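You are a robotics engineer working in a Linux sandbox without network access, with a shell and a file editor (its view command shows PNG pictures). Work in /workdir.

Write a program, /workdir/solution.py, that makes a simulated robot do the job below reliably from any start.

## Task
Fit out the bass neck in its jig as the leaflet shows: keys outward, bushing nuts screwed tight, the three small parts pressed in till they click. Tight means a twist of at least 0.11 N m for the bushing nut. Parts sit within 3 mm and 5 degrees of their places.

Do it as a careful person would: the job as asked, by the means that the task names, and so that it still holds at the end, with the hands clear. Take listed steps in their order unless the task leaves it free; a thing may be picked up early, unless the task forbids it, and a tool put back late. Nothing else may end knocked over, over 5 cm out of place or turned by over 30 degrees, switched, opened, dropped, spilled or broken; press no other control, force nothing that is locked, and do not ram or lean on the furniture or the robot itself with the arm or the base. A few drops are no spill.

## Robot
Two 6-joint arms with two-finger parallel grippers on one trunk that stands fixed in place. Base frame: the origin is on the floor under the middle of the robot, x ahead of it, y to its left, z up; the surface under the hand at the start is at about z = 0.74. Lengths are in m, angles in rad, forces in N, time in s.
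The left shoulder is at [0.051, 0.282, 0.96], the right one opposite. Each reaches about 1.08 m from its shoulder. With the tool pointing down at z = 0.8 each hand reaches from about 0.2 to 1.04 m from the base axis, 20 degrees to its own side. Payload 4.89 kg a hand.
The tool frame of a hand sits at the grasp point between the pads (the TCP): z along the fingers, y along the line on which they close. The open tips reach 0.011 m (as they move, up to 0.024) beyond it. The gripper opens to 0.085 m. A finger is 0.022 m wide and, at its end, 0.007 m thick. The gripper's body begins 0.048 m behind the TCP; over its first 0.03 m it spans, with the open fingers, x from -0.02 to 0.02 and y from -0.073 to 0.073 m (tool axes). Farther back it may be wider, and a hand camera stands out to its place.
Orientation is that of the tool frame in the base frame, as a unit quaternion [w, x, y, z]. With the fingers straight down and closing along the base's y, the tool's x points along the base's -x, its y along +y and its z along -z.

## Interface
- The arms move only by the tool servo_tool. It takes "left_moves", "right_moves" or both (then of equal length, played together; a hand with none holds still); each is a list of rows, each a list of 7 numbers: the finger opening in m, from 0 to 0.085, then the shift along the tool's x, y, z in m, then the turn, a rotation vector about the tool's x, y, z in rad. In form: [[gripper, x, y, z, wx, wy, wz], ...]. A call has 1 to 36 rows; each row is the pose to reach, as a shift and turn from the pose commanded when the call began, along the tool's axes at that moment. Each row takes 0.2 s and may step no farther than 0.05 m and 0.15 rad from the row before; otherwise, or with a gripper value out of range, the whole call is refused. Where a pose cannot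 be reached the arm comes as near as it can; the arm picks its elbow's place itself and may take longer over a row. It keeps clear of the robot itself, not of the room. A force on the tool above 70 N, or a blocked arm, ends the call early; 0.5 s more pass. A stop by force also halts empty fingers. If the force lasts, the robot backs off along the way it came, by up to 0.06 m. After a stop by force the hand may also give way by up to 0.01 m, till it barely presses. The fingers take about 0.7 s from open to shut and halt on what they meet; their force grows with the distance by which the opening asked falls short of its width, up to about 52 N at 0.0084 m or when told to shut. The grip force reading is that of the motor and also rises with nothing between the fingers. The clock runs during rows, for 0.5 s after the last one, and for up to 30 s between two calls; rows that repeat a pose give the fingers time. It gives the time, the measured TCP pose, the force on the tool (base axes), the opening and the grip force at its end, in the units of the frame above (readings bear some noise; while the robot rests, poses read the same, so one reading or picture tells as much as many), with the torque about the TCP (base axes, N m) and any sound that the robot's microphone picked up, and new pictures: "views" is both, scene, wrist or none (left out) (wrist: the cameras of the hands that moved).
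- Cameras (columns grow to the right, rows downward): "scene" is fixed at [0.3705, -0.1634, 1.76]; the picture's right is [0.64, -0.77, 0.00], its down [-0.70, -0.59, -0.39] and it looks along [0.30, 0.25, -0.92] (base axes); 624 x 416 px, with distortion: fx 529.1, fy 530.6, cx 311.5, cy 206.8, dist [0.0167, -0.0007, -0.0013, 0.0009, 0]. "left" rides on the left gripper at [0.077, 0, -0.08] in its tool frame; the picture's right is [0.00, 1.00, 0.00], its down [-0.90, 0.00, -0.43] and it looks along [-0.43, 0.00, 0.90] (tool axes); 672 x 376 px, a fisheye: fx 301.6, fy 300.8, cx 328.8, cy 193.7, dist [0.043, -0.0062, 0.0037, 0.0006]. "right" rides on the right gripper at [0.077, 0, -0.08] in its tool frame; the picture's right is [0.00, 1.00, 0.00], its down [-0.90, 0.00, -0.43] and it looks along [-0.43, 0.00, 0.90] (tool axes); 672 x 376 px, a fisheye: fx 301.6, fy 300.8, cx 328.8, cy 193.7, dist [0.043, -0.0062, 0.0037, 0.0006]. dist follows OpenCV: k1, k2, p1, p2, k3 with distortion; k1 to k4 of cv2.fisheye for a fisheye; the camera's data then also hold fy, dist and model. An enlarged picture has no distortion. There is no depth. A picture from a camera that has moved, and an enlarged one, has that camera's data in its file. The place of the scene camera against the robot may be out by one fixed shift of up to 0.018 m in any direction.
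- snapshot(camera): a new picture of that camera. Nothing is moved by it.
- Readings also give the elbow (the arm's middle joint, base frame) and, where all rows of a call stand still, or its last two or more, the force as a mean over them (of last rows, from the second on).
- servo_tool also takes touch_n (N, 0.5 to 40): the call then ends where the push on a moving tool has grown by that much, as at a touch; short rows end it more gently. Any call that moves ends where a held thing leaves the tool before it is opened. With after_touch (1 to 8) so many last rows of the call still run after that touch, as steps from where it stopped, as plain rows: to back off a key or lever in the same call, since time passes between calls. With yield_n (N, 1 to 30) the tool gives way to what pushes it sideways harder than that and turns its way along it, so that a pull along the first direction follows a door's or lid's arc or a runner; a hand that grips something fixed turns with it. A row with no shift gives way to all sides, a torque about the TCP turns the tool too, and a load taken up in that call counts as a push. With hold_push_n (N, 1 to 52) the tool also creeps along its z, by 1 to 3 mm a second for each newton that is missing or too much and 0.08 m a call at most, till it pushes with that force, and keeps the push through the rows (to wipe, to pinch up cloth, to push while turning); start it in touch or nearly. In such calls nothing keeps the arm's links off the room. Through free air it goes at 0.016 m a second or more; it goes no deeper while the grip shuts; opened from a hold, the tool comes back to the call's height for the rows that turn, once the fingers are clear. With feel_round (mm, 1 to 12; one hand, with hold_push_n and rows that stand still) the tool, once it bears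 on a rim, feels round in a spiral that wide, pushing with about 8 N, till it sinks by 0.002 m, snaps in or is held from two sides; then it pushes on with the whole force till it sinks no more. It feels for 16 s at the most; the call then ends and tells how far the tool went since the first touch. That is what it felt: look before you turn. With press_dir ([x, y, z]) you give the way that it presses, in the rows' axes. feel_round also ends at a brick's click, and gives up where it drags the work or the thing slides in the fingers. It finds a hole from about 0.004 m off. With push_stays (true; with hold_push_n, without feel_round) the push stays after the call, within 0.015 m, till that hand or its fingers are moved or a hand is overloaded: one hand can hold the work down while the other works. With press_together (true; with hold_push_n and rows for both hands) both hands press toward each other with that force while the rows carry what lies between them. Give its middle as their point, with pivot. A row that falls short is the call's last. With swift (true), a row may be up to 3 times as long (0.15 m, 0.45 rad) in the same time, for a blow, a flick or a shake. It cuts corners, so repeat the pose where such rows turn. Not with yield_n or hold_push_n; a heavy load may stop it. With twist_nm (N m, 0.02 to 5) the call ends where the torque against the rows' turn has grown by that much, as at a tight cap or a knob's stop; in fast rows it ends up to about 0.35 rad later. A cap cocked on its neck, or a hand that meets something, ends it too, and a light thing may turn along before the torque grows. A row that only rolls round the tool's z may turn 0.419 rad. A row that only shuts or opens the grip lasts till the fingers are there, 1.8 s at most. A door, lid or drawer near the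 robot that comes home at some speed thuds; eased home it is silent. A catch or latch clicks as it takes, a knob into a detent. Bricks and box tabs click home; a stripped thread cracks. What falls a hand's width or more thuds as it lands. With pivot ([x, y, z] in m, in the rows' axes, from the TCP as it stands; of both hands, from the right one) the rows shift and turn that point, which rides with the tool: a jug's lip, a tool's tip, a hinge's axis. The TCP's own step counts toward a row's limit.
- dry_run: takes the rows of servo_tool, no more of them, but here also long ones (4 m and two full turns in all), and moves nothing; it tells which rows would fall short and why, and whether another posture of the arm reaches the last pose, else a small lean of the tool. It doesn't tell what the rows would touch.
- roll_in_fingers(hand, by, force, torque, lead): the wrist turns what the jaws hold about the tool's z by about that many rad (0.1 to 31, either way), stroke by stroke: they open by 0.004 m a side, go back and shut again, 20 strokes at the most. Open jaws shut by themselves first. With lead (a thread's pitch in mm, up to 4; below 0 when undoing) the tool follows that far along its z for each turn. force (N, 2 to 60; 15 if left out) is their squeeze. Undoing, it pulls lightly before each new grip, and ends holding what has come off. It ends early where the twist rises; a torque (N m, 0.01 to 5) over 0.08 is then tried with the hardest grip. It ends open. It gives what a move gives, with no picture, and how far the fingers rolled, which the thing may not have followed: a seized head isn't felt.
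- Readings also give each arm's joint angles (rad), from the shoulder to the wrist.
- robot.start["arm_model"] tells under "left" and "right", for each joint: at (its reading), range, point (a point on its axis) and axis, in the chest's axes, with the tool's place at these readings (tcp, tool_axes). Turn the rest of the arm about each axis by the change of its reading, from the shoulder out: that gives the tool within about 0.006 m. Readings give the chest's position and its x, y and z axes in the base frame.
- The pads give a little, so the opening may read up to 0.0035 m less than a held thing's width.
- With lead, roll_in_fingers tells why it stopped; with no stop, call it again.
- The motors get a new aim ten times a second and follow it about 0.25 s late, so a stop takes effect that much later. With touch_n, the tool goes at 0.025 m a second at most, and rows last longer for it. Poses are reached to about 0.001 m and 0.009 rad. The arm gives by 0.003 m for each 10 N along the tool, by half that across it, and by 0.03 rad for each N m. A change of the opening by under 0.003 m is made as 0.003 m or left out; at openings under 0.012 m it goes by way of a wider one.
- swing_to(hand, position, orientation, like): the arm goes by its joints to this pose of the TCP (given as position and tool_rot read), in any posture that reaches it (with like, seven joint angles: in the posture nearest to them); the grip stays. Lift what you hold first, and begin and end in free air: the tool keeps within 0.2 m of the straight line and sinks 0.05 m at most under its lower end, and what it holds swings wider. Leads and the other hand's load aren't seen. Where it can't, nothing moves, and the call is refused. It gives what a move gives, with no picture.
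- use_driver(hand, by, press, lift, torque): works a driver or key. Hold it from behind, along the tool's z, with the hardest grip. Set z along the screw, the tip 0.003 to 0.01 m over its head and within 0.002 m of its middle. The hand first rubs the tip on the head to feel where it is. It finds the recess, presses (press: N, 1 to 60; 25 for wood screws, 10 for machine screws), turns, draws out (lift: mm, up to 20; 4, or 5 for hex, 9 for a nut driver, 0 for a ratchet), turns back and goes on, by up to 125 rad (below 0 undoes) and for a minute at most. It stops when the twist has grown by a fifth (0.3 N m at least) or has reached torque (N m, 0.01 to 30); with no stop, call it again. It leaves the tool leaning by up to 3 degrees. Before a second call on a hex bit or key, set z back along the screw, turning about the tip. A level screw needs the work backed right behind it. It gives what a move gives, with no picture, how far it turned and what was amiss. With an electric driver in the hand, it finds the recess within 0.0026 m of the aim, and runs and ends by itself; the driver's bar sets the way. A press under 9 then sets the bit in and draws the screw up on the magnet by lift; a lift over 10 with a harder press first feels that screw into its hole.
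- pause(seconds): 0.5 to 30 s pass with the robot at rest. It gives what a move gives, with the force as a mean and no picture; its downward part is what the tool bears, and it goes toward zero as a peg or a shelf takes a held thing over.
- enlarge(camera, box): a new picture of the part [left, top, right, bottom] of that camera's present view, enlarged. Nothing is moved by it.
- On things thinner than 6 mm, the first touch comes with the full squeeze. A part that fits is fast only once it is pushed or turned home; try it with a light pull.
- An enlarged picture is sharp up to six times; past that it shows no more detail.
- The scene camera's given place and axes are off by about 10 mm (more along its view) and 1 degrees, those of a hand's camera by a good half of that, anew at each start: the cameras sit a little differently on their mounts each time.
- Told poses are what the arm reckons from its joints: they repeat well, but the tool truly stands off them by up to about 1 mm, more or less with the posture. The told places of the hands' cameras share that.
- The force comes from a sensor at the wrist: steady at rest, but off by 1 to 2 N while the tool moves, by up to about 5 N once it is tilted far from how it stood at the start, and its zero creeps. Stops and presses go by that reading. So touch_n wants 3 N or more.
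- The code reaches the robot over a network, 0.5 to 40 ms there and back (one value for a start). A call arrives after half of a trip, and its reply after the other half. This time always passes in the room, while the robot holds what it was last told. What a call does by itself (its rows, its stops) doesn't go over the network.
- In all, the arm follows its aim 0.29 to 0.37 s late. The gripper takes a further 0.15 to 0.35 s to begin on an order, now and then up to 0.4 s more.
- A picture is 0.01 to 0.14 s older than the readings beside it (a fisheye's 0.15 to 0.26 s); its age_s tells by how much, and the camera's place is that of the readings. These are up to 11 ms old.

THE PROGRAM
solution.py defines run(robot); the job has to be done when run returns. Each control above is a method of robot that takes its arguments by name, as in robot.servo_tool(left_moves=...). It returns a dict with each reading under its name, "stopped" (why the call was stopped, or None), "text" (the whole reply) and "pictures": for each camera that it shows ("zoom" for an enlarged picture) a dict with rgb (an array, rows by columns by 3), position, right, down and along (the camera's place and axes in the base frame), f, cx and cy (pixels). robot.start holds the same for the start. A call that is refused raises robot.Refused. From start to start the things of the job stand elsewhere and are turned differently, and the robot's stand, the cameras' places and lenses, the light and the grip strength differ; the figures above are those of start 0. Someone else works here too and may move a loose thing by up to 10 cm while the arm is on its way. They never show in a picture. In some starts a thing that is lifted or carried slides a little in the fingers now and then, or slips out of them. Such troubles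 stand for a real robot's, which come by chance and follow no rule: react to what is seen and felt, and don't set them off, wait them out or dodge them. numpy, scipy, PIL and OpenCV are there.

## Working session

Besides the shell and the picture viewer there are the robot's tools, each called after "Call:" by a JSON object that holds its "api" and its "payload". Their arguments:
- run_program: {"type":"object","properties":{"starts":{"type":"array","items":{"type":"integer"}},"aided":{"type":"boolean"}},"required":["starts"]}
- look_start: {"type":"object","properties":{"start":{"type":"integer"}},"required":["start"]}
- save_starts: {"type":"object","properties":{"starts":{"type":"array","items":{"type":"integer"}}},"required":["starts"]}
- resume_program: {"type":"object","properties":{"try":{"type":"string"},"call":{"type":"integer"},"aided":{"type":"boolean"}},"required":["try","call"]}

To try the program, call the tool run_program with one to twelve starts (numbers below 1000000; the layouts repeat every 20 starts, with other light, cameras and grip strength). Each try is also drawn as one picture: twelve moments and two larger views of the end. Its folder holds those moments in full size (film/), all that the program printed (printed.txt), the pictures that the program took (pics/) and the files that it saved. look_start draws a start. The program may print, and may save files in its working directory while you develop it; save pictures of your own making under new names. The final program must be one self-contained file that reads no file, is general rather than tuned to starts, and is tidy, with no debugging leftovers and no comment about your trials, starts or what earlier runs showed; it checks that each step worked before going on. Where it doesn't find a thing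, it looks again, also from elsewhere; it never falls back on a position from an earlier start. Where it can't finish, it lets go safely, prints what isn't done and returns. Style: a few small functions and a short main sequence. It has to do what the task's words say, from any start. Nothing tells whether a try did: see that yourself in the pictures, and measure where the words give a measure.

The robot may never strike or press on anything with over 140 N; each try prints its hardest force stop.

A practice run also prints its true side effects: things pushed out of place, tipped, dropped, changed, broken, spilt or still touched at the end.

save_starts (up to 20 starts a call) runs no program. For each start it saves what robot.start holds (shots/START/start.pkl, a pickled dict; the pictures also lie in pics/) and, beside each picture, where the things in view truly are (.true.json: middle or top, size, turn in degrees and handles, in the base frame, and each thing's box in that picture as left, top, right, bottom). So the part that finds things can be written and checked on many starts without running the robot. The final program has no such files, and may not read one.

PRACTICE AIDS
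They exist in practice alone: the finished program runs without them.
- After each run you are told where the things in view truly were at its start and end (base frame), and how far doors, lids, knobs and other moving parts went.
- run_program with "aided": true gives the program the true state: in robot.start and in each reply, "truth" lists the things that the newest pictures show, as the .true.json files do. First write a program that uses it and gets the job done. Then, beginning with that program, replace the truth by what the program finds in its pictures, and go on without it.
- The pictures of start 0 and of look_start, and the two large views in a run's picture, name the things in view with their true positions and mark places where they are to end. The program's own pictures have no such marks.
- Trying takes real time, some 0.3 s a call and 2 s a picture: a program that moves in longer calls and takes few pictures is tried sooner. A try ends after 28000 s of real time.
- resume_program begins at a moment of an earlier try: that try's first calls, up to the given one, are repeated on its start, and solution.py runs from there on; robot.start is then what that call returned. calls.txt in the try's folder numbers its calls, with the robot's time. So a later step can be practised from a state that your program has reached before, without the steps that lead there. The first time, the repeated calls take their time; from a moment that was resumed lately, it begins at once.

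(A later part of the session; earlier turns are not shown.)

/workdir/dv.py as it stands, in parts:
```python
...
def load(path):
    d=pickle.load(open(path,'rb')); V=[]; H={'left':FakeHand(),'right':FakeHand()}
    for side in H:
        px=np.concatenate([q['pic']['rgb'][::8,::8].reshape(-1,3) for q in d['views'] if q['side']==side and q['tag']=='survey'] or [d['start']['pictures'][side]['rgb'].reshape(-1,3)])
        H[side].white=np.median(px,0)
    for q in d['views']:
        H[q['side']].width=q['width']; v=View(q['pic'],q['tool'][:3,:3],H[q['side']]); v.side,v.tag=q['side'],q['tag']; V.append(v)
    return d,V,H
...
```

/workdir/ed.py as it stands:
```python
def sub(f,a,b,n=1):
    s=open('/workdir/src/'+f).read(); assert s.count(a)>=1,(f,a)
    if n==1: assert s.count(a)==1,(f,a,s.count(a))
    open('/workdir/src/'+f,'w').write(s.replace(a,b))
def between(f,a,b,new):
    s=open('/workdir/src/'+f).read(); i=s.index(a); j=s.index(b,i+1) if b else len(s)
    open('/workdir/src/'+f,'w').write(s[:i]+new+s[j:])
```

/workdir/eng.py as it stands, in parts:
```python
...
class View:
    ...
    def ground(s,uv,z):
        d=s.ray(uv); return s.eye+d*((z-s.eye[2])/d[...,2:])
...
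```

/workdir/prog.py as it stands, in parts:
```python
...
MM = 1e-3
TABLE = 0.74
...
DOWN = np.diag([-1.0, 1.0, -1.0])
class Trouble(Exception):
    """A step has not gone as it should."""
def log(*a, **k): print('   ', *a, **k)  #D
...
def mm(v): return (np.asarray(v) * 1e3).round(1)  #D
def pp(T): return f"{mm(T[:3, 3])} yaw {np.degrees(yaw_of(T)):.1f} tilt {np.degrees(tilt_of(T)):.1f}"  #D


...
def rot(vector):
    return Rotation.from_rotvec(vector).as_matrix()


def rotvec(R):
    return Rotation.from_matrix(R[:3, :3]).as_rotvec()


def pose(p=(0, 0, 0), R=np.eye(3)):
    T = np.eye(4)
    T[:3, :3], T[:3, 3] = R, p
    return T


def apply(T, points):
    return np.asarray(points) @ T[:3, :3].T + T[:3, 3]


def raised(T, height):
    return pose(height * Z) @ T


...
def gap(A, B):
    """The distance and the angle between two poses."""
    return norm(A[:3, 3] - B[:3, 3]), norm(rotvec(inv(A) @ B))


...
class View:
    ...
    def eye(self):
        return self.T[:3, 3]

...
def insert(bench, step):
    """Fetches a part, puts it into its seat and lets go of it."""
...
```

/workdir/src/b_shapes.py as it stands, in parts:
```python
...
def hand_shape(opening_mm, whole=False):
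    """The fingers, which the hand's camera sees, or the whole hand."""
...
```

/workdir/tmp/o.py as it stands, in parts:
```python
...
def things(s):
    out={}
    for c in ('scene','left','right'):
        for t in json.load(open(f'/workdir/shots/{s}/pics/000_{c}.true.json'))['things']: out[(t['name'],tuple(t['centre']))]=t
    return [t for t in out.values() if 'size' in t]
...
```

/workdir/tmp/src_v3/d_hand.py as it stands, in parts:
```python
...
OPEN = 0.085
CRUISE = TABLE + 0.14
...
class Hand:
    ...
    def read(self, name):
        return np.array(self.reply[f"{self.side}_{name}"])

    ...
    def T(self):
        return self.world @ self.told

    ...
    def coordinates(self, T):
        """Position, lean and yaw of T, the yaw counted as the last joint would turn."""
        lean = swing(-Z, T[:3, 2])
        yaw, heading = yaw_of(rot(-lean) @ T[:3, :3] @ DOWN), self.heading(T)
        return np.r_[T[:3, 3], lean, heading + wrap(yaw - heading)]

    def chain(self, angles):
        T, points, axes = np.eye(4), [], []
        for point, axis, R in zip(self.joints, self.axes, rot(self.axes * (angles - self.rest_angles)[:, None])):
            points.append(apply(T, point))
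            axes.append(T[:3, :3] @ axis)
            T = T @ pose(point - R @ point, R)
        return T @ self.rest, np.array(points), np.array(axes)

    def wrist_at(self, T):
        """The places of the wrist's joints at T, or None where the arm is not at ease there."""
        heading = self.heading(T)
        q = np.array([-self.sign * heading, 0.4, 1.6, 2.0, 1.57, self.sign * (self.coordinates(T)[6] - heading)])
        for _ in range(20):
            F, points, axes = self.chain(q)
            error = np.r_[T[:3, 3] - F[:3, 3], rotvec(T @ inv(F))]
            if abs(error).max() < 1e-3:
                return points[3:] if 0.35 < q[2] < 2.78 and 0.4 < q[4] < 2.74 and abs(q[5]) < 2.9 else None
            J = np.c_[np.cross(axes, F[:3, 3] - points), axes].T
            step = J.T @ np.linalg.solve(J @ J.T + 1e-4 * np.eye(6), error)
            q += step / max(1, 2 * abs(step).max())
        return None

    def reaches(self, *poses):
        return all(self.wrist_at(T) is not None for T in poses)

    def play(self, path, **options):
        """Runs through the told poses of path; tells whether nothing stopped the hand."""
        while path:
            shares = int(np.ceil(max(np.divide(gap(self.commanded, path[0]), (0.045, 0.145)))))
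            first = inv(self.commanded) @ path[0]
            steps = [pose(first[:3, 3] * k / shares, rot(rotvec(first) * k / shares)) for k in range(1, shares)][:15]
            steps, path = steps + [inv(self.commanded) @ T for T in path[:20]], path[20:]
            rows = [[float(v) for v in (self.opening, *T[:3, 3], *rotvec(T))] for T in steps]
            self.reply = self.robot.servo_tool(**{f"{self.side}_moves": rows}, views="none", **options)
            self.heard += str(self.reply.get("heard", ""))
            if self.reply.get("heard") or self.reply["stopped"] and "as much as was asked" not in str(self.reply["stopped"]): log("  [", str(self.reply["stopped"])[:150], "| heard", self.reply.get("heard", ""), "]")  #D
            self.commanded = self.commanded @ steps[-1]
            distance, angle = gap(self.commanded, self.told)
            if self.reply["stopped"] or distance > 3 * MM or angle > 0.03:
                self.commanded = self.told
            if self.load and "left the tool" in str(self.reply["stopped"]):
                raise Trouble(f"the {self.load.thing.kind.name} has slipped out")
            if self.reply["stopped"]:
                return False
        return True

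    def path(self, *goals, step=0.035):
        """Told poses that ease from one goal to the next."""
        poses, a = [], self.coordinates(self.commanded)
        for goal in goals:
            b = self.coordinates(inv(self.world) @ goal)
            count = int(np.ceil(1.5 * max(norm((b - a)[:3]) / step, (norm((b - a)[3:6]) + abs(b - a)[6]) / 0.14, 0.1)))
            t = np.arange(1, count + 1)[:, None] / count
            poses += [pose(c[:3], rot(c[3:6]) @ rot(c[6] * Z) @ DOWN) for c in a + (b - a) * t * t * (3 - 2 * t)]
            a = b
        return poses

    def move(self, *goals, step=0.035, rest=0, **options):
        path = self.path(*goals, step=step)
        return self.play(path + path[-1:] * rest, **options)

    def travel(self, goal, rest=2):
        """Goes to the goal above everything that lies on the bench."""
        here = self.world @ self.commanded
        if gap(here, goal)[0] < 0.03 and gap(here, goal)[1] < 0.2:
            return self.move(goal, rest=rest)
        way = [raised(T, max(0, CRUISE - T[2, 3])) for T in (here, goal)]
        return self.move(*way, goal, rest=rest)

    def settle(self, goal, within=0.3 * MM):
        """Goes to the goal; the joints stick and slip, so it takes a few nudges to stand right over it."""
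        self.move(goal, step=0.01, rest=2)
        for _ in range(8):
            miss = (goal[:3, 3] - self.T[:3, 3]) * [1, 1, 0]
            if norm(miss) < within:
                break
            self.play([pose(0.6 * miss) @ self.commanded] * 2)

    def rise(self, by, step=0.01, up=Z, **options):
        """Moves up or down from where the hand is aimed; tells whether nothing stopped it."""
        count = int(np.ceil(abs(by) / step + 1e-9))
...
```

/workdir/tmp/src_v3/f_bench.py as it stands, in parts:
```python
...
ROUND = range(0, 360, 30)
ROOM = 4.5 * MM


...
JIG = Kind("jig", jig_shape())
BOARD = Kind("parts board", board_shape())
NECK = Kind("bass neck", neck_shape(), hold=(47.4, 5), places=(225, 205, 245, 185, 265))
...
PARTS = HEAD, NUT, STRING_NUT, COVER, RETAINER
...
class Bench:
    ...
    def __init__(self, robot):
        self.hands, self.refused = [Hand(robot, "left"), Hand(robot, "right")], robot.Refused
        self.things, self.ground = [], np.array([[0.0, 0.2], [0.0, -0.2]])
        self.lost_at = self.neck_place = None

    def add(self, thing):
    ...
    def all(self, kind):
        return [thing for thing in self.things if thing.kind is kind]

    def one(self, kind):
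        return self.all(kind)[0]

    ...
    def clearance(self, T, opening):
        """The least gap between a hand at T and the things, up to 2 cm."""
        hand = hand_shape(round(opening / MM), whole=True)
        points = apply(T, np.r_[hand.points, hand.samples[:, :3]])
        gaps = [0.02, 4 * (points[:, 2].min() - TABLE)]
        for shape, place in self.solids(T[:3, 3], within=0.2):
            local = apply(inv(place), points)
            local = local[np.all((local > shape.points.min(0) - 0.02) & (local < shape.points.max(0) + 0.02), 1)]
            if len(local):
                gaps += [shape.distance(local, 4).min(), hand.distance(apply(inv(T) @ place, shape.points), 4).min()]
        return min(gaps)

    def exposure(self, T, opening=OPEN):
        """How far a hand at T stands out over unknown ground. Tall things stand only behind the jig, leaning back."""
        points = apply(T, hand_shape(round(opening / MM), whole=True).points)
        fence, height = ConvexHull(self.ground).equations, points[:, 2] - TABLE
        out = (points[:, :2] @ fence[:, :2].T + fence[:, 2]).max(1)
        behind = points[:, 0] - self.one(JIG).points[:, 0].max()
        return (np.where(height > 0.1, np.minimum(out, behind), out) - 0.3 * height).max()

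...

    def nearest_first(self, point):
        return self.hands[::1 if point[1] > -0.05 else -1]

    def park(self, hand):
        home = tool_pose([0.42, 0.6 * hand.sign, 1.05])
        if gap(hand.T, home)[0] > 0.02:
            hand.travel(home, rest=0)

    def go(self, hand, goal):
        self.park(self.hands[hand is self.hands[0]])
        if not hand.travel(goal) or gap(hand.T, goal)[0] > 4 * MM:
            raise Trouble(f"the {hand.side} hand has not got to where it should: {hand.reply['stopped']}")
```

View /workdir/tmp/a.png

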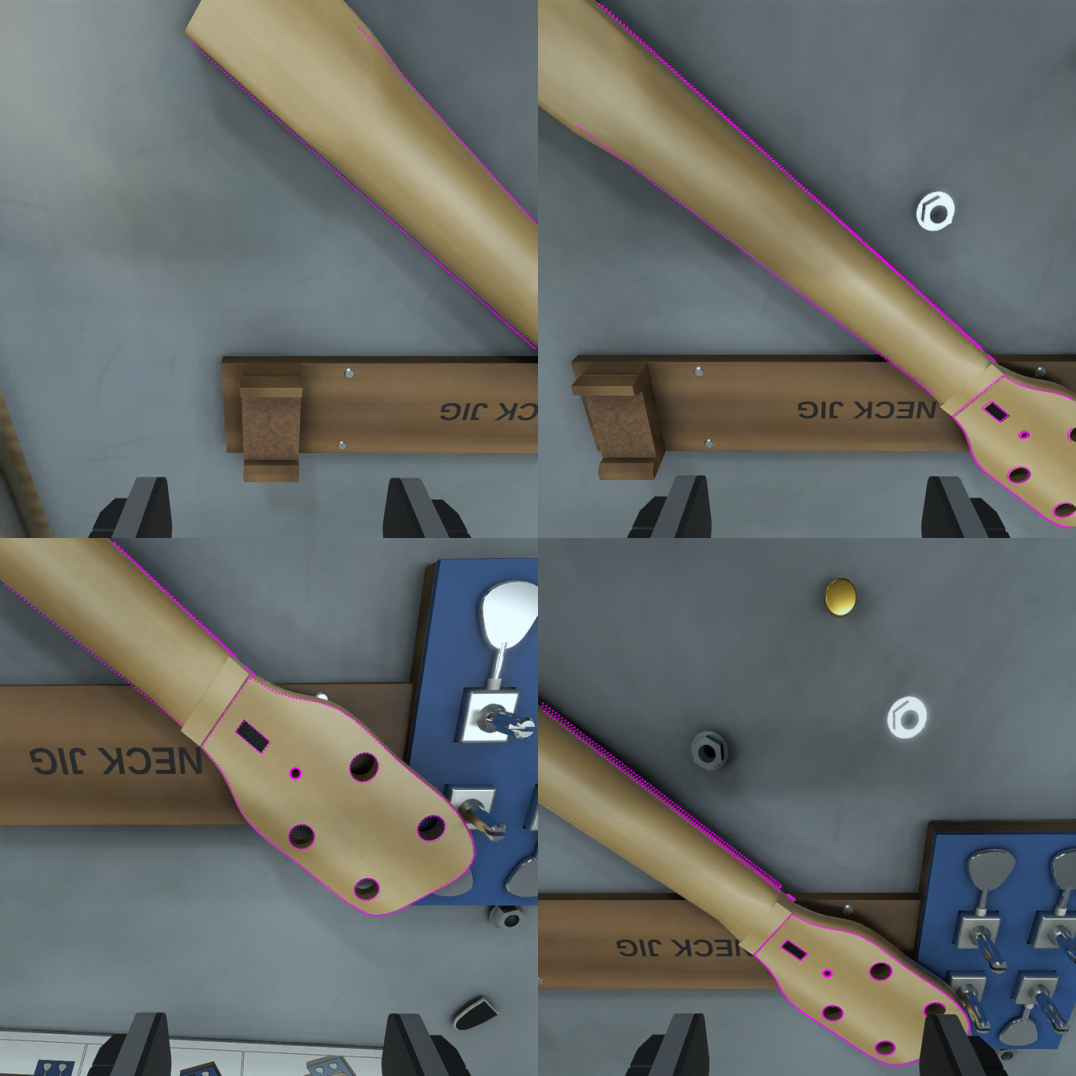

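```bash
cd /workdir && cat > tmp/e2.py <<'EOF'
import sys; sys.path.insert(0,'/workdir')
from ed import *
# ---- hand
between('d_hand.py','    def wrist_at','    def play','''    def reaches(self, T):
        """Tells whether the arm is at ease at T, with its wrist well away from the other arm."""
        heading = self.heading(T)
        q = np.array([-self.sign * heading, 0.4, 1.6, 2.0, 1.57, self.sign * (self.coordinates(T)[6] - heading)])
        for _ in range(20):
            F, points, axes = self.chain(q)
            error = np.r_[T[:3, 3] - F[:3, 3], rotvec(T @ inv(F))]
            if abs(error).max() < 1e-3:
                apart = norm(points[3:, :2] - points[0, :2] * [1, -1], axis=1).min() > 0.38
                return apart and q[1] > -0.5 and 0.35 < q[2] < 2.78 and 0.4 < q[4] < 2.74 and abs(q[5]) < 2.9
            J = np.c_[np.cross(axes, F[:3, 3] - points), axes].T
            step = J.T @ np.linalg.solve(J @ J.T + 1e-4 * np.eye(6), error)
            q += step / max(1, 2 * abs(step).max())
        return False

''')
sub('d_hand.py','''            self.reply = self.robot.servo_tool(**{f"{self.side}_moves": rows}, views="none", **options)
''','''            self.reply = self.robot.servo_tool(**{f"{self.side}_moves": rows}, views="none", **options)
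''')
between('d_hand.py','    def path(self','    def move','''    def path(self, *goals, step=0.035):
        """Told poses that ease from one goal to the next."""
        poses, a = [], self.coordinates(self.commanded)
        for goal in goals:
            b = self.coordinates(inv(self.world) @ goal)
            turn = norm((b - a)[3:6]) + abs(b - a)[6]
            count = int(np.ceil(1.5 * max(norm((b - a)[:3]) / step, turn / 0.14, 0.1)))
            t = np.arange(1, count + 1)[:, None] / count
            poses += [pose(c[:3], rot(c[3:6]) @ rot(c[6] * Z) @ DOWN) for c in a + (b - a) * t * t * (3 - 2 * t)]
            a = b
        return poses

''')
between('d_hand.py','    def travel','    def settle','''    def travel(self, goal, rest=2):
        """Goes to the goal above everything that lies on the bench."""
        here = self.world @ self.commanded
        if gap(here, goal)[0] < 0.03 and gap(here, goal)[1] < 0.2:
            return self.move(goal, rest=rest)
        way = [raised(T, max(0, CRUISE - T[2, 3])) for T in (here, goal)]
        return self.move(*way, goal, rest=rest)

    def skim(self, goal, lift_at):
        """Goes to the goal over one flat hump, no higher than lift_at asks for each pose on the straight way."""
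        line = [self.commanded, *self.path(goal)]
        heights = maximum_filter([T[2, 3] + max(0, lift_at(self.world @ T)) for T in line], 3)
        heights = np.minimum(np.maximum.accumulate(heights), np.maximum.accumulate(heights[::-1])[::-1])
        order = np.arange(len(line))
        heights = (heights - 0.015 * abs(order - order[:, None])).max(1)
        way = [raised(T, height - T[2, 3]) for T, height in zip(line, heights)]
        return self.move(self.world @ way[0]) and self.play(way[1:]) and self.move(goal, rest=2)

''')
# ---- bench
sub('f_bench.py','''        self.lost_at = self.neck_place = None
''','''        self.lost_at, self.neck_place, self.failed_at = None, None, []
''')
between('f_bench.py','    def exposure','    def nearest_first','''    def beyond(self, points):
        """How far each point lies outside the known ground."""
        fence = ConvexHull(self.ground).equations
        return (points[:, :2] @ fence[:, :2].T + fence[:, 2]).max(1)

    def exposure(self, T, opening=OPEN):
        """How far a hand at T stands out over unknown ground. Tall things stand only behind the jig, leaning back."""
        points = apply(T, hand_shape(round(opening / MM), whole=True).points)
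        out, height = self.beyond(points), points[:, 2] - TABLE
        behind = points[:, 0] - self.one(JIG).points[:, 0].max()
        return (np.where(height > 0.1, np.minimum(out, behind), out) - 0.3 * height).max()

    def headroom(self, hand):
        """A function that tells how far the hand at a pose has to rise for it and its load to pass over the things."""
        def cells(points):
            return tuple(np.round(points[:, :2] / 0.01).astype(int).T)

        def lift_at(T):
            points = apply(T, carried)
            unknown = TABLE + 0.06 * (incomplete | (self.beyond(points) > 0.04))
            return (np.maximum(relief[cells(points)], unknown) - points[:, 2]).max() + HEADROOM

        carried = np.r_[hand_shape(round(hand.width / MM), whole=True).cloud,
                        apply(hand.load.held, hand.load.thing.kind.shape.cloud)]
        incomplete = sum(kind.count for kind in (NECK, *PARTS)) > len(self.things) - len(self.all(BOARD))
        cloud = np.concatenate([apply(thing.T, thing.kind.shape.cloud) for thing in self.things])
        relief = np.zeros((300, 300))
        np.maximum.at(relief, cells(cloud), cloud[:, 2])
        relief = maximum_filter(relief, 5, mode="wrap")
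        return lift_at

    def ease(self, hand, T, opening):
        """How well a pose suits a hand, as a number up to 0; minus infinity where it will not do."""
        room = self.clearance(T, opening) if hand.reaches(T) else 0
        if room < 0.8 * MM:
            return -np.inf
        twist, across = hand.coordinates(T)[6] - hand.heading(T), -hand.sign * T[1, 3]
        failures = sum(np.all(np.less(gap(T, U), (0.01, 0.2))) for U in self.failed_at)
        return (200 * min(room - ROOM, 0) - 2500 * max(0, self.exposure(T, opening) - 0.005) ** 2
                - 0.03 * twist ** 2 - 0.5 * max(0, across) - 2 * failures)

''')
sub('f_bench.py','points = apply(T, np.r_[hand.points, hand.samples[:, :3]])','points = apply(T, hand.cloud)')
sub('f_bench.py','ROOM = 4.5 * MM\n','ROOM, HEADROOM = 4.5 * MM, 20 * MM\n')
between('f_bench.py','    def go(self',None,'''    def go(self, hand, goal):
        """Takes a hand to a pose, with the other one out of its way. A load is carried low."""
        self.park(self.hands[hand is self.hands[0]])
        free = hand.skim(goal, self.headroom(hand)) if hand.load else hand.travel(goal)
        if free and gap(hand.T, goal)[0] > 3 * MM:
            free = hand.move(goal, rest=2)
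        if not free or gap(hand.T, goal)[0] > 4 * MM:
            log("short", pp(goal), mm(hand.T[:3, 3] - goal[:3, 3]), hand.read("joint angles"), hand.reply["text"][:200])  #D
            raise Trouble(f"the {hand.side} hand has not got to where it should")


''')
EOF
python3 tmp/e2.py && python3 build.py; cat tmp/t23a.txt; ps aux | grep t23 | head -3
```

```text
agent    15934  0.0  0.0   4320  2684 ?        S    05:45   0:00 grep t23
```

```bash
cd /workdir && ps aux | grep -E "python" | grep -v grep; cat tmp/t23a.txt | tail -30; ls tmp/cand*; wc -l src/*.py
```

```text
   89 src/a_geometry.py
  181 src/b_shapes.py
  191 src/c_vision.py
  191 src/d_hand.py
   85 src/e_jig.py
  213 src/f_bench.py
  176 src/g_survey.py
  180 src/h_handle.py
  305 src/i_fit.py
 1611 totalls: cannot access 'tmp/cand*': No such file or directory
```

```bash
cd /workdir && cat src/a_geometry.py src/b_*.py
```

```text
"""Fit out a bass neck in its jig, in the order of the leaflet.

Things are found by fitting the edges of their solid models to pictures from the hand cameras.
A pose is a 4 x 4 matrix in metres; the models are drawn in millimetres.
"""
from dataclasses import dataclass
from functools import lru_cache
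from itertools import product

import cv2
import numpy as np
from numpy.linalg import inv, norm
from scipy import fft
from scipy.ndimage import gaussian_filter, maximum_filter
from scipy.optimize import least_squares
from scipy.spatial import ConvexHull
from scipy.spatial.transform import Rotation

MM = 1e-3
TABLE = 0.74
X, Y, Z = np.eye(3)
DOWN = np.diag([-1.0, 1.0, -1.0])


class Trouble(Exception):
    """A step has not gone as it should."""
def log(*a, **k): print('   ', *a, **k)  #D
def snap(*a, **k): pass  #D
def checkpoint(*a, **k): pass  #D
def mm(v): return (np.asarray(v) * 1e3).round(1)  #D
def pp(T): return f"{mm(T[:3, 3])} yaw {np.degrees(yaw_of(T)):.1f} tilt {np.degrees(tilt_of(T)):.1f}"  #D


# ---------------------------------------------------------------- poses

def rot(vector):
    return Rotation.from_rotvec(vector).as_matrix()


def rotvec(R):
    return Rotation.from_matrix(R[:3, :3]).as_rotvec()


def pose(p=(0, 0, 0), R=np.eye(3)):
    T = np.eye(4)
    T[:3, :3], T[:3, 3] = R, p
    return T


def apply(T, points):
    return np.asarray(points) @ T[:3, :3].T + T[:3, 3]


def raised(T, height):
    return pose(height * Z) @ T


def turned(T, point, vector):
    return pose(point, rot(vector)) @ pose(-point) @ T


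def wrap(angle):
    return (angle + np.pi) % (2 * np.pi) - np.pi


def yaw_of(T):
    return np.arctan2(T[1, 0] - T[0, 1], T[0, 0] + T[1, 1])


def swing(a, b):
    """The shortest rotation vector that takes the unit vector a to b."""
    axis = np.cross(a, b)
    return np.arctan2(norm(axis), a @ b) * (axis / norm(axis) if norm(axis) > 1e-9 else X)


def tilt_of(T):
    return np.arccos(np.clip(T[2, 2], -1, 1))


def gap(A, B):
    """The distance and the angle between two poses."""
    return norm(A[:3, 3] - B[:3, 3]), norm(rotvec(inv(A) @ B))


def tool_pose(p, yaw=0.0, pitch=0.0):
    """Fingers down and the camera behind them as seen along yaw; pitch swings the fingers ahead."""
    return pose(p, rot(yaw * Z) @ rot(-pitch * Y) @ DOWN)


# ---------------------------------------------------------------- models

def ring(radius, at=(0, 0), corners=24, phase=0.0):
    a = (np.arange(corners) + phase) * 2 * np.pi / corners
    return radius * np.c_[np.cos(a), np.sin(a)] + at


def rect(x0, x1, y0, y1):
    return np.array([[x0, y0], [x1, y0], [x1, y1], [x0, y1]], float)


def mirrored(half):
    return np.r_[half, np.array(half)[::-1] * [1, -1]]


def level(outline, z):
    return np.c_[outline, np.full(len(outline), z)]


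def prism(outline, z0, z1):
    return np.r_[level(outline, z0), level(outline, z1)]


def box(x0, x1, y0, y1, z0, z1):
    return prism(rect(x0, x1, y0, y1), z0, z1)


def lathe(*profile):
    return np.concatenate([level(ring(radius), z) for radius, z in profile])


def rounded_box(a, b, height, radius):
    steps = np.linspace(0, np.pi / 2, 4)
    ball = [[np.cos(u) * np.cos(w), np.cos(u) * np.sin(w), np.sin(u)] for u in steps for w in steps]
    corner = radius * (np.array(ball) - 1) + [a, b, height / 2]
    return np.concatenate([corner * signs for signs in product((1, -1), repeat=3)]) + height / 2 * Z


def hull_edges(points):
    """Ends, the two face normals and the sharpness of every edge of a convex solid."""
    hull = ConvexHull(points)
    for i, (corners, neighbours) in enumerate(zip(hull.simplices, hull.neighbors)):
        for k, j in enumerate(neighbours):
            m, n = hull.equations[i, :3], hull.equations[j, :3]
            if j > i and m @ n < 0.9999:
                yield points[corners[k - 1]], points[corners[k - 2]], m, n, m @ n < 0.8


class Shape:
    """Convex solids, marks (outline, face normal) on them, and blocks that only hide and collide."""

    def __init__(self, solids=(), marks=(), blocks=(), pitch=1.3):
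        self.points = np.concatenate([*solids, *blocks]) * MM
        self.middle = (self.points.min(0) + self.points.max(0)) / 2
        self.radius = norm(self.points - self.middle, axis=1).max()
        self.planes = [np.unique(ConvexHull(p).equations.round(5), axis=0) * [1, 1, 1, MM]
                       for p in [*solids, *blocks]]
        lines = [edge for solid in solids for edge in hull_edges(solid)]
        lines += [(a, b, n, n, True) for loop, n in marks for a, b in zip(loop, np.roll(loop, -1, 0))]
        samples = []
        for a, b, m, n, sharp in lines:
            count = int(np.ceil(norm(b - a) / pitch))
            samples += [[*(a + (b - a) * (i + 0.5) / count) * MM, *(b - a) / count * MM, *m, *n, sharp]
                        for i in range(count)]
        self.samples = np.reshape(samples, (-1, 13))
        self.cloud = np.r_[self.points, self.samples[:, :3]]

    def hides(self, points, eye):
        """Which points the shape hides from the eye, all in its own frame."""
        rays = (eye - points) / norm(eye - points, axis=1)[:, None]
        hidden = np.zeros(len(points), bool)
        for planes in self.planes:
            rate = rays @ planes[:, :3].T + 1e-12
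            cross = -(points @ planes[:, :3].T + planes[:, 3] + 0.1 * MM) / rate
            hidden |= np.where(rate < 0, cross, 0).max(1).clip(0) < np.where(rate > 0, cross, 9).min(1)
        return hidden

    def edges(self, eye):
        """Middles and spans of the pieces of edge that the eye sees."""
        s = self.samples
        first, second = (np.sum((eye - s[:, :3]) * s[:, k:k + 3], 1) > 0 for k in (6, 9))
        s = s[np.where(s[:, 12] > 0, first | second, first ^ second)]
        s = s[~self.hides(s[:, :3], eye)]
        return s[:, :3], s[:, 3:6]

    def distance(self, points, lift=1.0):
        """About how far each point lies outside; with lift, height over a top face counts more."""
        return np.min([((points @ p[:, :3].T + p[:, 3]) * np.where(p[:, 2] > 0.95, lift, 1)).max(1)
                       for p in self.planes], axis=0)


POSTS = [(-26, 25), (-26, -25), (26, 25), (26, -25)]


def jig_shape():
    pockets = [rect(x - 13.55, x + 13.55, y - 13.55, y + 13.55) for x, y in POSTS]
    plate = rect(-62.7, 62.1, -92, 92)
    marks = [(level(o, z), Z) for o in [*pockets, plate] for z in (18, 24)]
    marks += [(level(rect(62.1, 440, -40, 40), 12), Z)]
    blocks = [prism(plate, 0, 18), box(62, 440, -40, 40, 0, 12), box(390, 430, -38, 38, 12, 32),
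              box(390, 430, -38, -29.5, 32, 44), box(390, 430, 29.5, 38, 32, 44)]
    blocks += [box(a, b, -92, 92, 18, 24) for a, b in ((-62.7, -39.55), (-12.45, 12.45), (39.55, 62.1))]
    blocks += [box(-62.7, 62.1, a, b, 18, 24) for a, b in ((-92, -38.55), (-11.45, 11.45), (38.55, 92))]
    return Shape([], marks, blocks, pitch=3)


def neck_shape():
    paddle = np.array([(66, 33.5), (56, 37.3), (46, 38.8), (16, 38.8), (-19, 40.5), (-34, 39.5), (-46, 36.5),
                       (-56, 31), (-60.3, 23.5), (-60.6, 15), (-51, -23), (-46, -32), (-39, -36.8), (-24, -39),
                       (46, -38.8), (56, -37.3), (66, -33.5)])
    throat = mirrored([(66, 33.5), (76, 27.5), (86, 23.3), (99.3, 21)])
    shaft = mirrored([(112, 21.5), (442, 28)])
    frets = 112 + 508 * (1 - 2 ** (-np.arange(18) / 12))
    dots = [((frets[n - 1] + frets[n]) / 2, y)
            for n, y in ((3, 0), (5, 0), (7, 0), (9, 0), (12, 11), (12, -11), (15, 0))]
    face = [np.r_[throat[3::-1], paddle[1:-1], throat[:3:-1]], ring(2.85, (52, 0)), rect(72.5, 89.5, -3.75, 3.75)]
    face += [ring(7.45, at) for at in POSTS]
    inlays = [ring(3, at, 12) for at in dots] + [rect(x - 0.8, x + 0.8, -21, 21) for x in frets[1:]]
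    marks = [(level(o, 14.3), Z) for o in face] + [(level(o, 24.7), Z) for o in inlays]
    marks += [(level(o, -0.1), -Z) for o in face] + [(level(shaft * [1, 1.03], 15), -Z)]
    solids = [prism(shaft, 20.5, 24.4), box(99.5, 105, -21.4, 21.4, 17.5, 20.4)]
    back = np.r_[prism(shaft, 15, 20.5), level(shaft * [1, 0.85], 6), level(shaft * [1, 0.45], 0)]
    blocks = [prism(paddle, 0, 14.2), prism(throat * [1, 0.9], 0, 14.2), box(99.3, 112, -21.4, 21.4, 0, 17.4),
              back, box(380, 442, -26, 26, 0, 20.5)]
    return Shape(solids, marks, blocks, pitch=2)


def head_shape():
    key = mirrored([(30.3, 3), (33, 7.6), (38, 11.1), (44, 13.4), (50, 14.2), (54.5, 13), (57.5, 8.6), (58.8, 3)])
    shaft, boss = (lathe((r, a), (r, b))[:, [0, 2, 1]] + 7 * Z for r, a, b in ((2.3, 18.3, 30.3), (3.2, 13, 18.3)))
    return Shape([rounded_box(13, 13, 14, 1.5), lathe((6.85, 14), (6.85, 17.6), (4.75, 20.2)),
                  lathe((4.75, 20.2), (4.75, 51), (3.5, 53)), prism(key[:, ::-1], 6.8, 8.7), shaft, boss],
                 [(level(rect(-12.3, 12.3, -12.3, 12.3), 13.9), Z)])


def nut_shape():
    solids = [lathe((6.85, 0), (6.85, 4.6)), lathe((10.95, 4.6), (10.95, 5.5)),
              prism(ring(9.25, corners=6, phase=0.5), 5.5, 15.4)]
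    return Shape(solids, [(level(ring(5.2), 15.4), Z), (level(ring(5.2), 0), -Z)])


def string_nut_shape():
    notches = [(y - 1.2, y + 1.2) for y in (-16.5, -5.5, 5.5, 16.5)]
    marks = [(level(rect(-3, 3, a, b), 11), Z) for a, b in notches]
    marks += [(level(rect(a, b, 9.3, 11), 3 * s)[:, [2, 0, 1]], s * X) for a, b in notches for s in (1, -1)]
    return Shape([rounded_box(3, 21.4, 11, 0.5)], marks)


def cover_shape():
    outline = mirrored([(16.2, 11), (3.6, 10.9), (-2.9, 9.8), (-9.4, 8.5), (-13.9, 6.6), (-16.9, 3.7), (-18, 0.8)])
    return Shape([prism(outline, 5, 7.6), box(-7.7, 7.7, -3.1, 3.1, 0, 5)], [(level(outline * [0.96, 0.935], 8), Z)])


def retainer_shape():
    return Shape([lathe((1.5, 0), (2.35, 1), (2.35, 8)), lathe((5.95, 8), (5.95, 11)),
                  lathe((5.95, 11), (7.95, 12), (7.95, 18.3), (7.2, 19))])


def board_shape():
    pegs = [lathe((3.9, 12), (3.9, 19)) + [x, y, 0] for x, y in product((-26, 26), (-68, -20))]
    rails = [box(-15, 15, y, y + 3, 12, 15) for y in (63.5, 73.5)] + [box(x, x + 4, 21, 31, 12, 18) for x in (11, 33)]
    holes = [(level(outline, 12), Z) for outline in (rect(15, 33, 22, 30), ring(2.8, (-30, 26), 12))]
    return Shape([box(-52, 52, -92, 92, 0, 12), *pegs, *rails], holes, pitch=2.5)


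def tip_reach(opening):
    """How far the fingertips stand out beyond the TCP."""
    return np.interp(opening, [0, 0.02, 0.04, 0.06, 0.075, 0.085], [24.0, 24.2, 22.3, 18.9, 14.6, 10.9]) * MM


@lru_cache
def hand_shape(opening_mm, whole=False):
    """The fingers, which the hand's camera sees, or the whole hand."""
    g, e = opening_mm / 2, tip_reach(opening_mm * MM) / MM
    finger = [box(-11, 11, g, g + 7, e - 39, e), box(-8, 8, g + 7, g + 13.5, e - 39, e - 6),
              np.r_[level(rect(-14, 14, g, g + 31), e - 39), prism(rect(-19, 19, 6, 63 + g / 4), -92, -68)]]
    palm = np.r_[level(rect(-20, 20, -25, 25), -47), level(rect(-24, 24, -42, 42), -80)]
    body = [lathe((30, -80), (38, -95), (44, -260)), box(-54, -28, -18, 18, -135, -83), box(38, 101, -24, 24, -122, -77)]
    return Shape([palm, *finger] + [p * [1, -1, 1] for p in finger] + body * whole, pitch=6)
```

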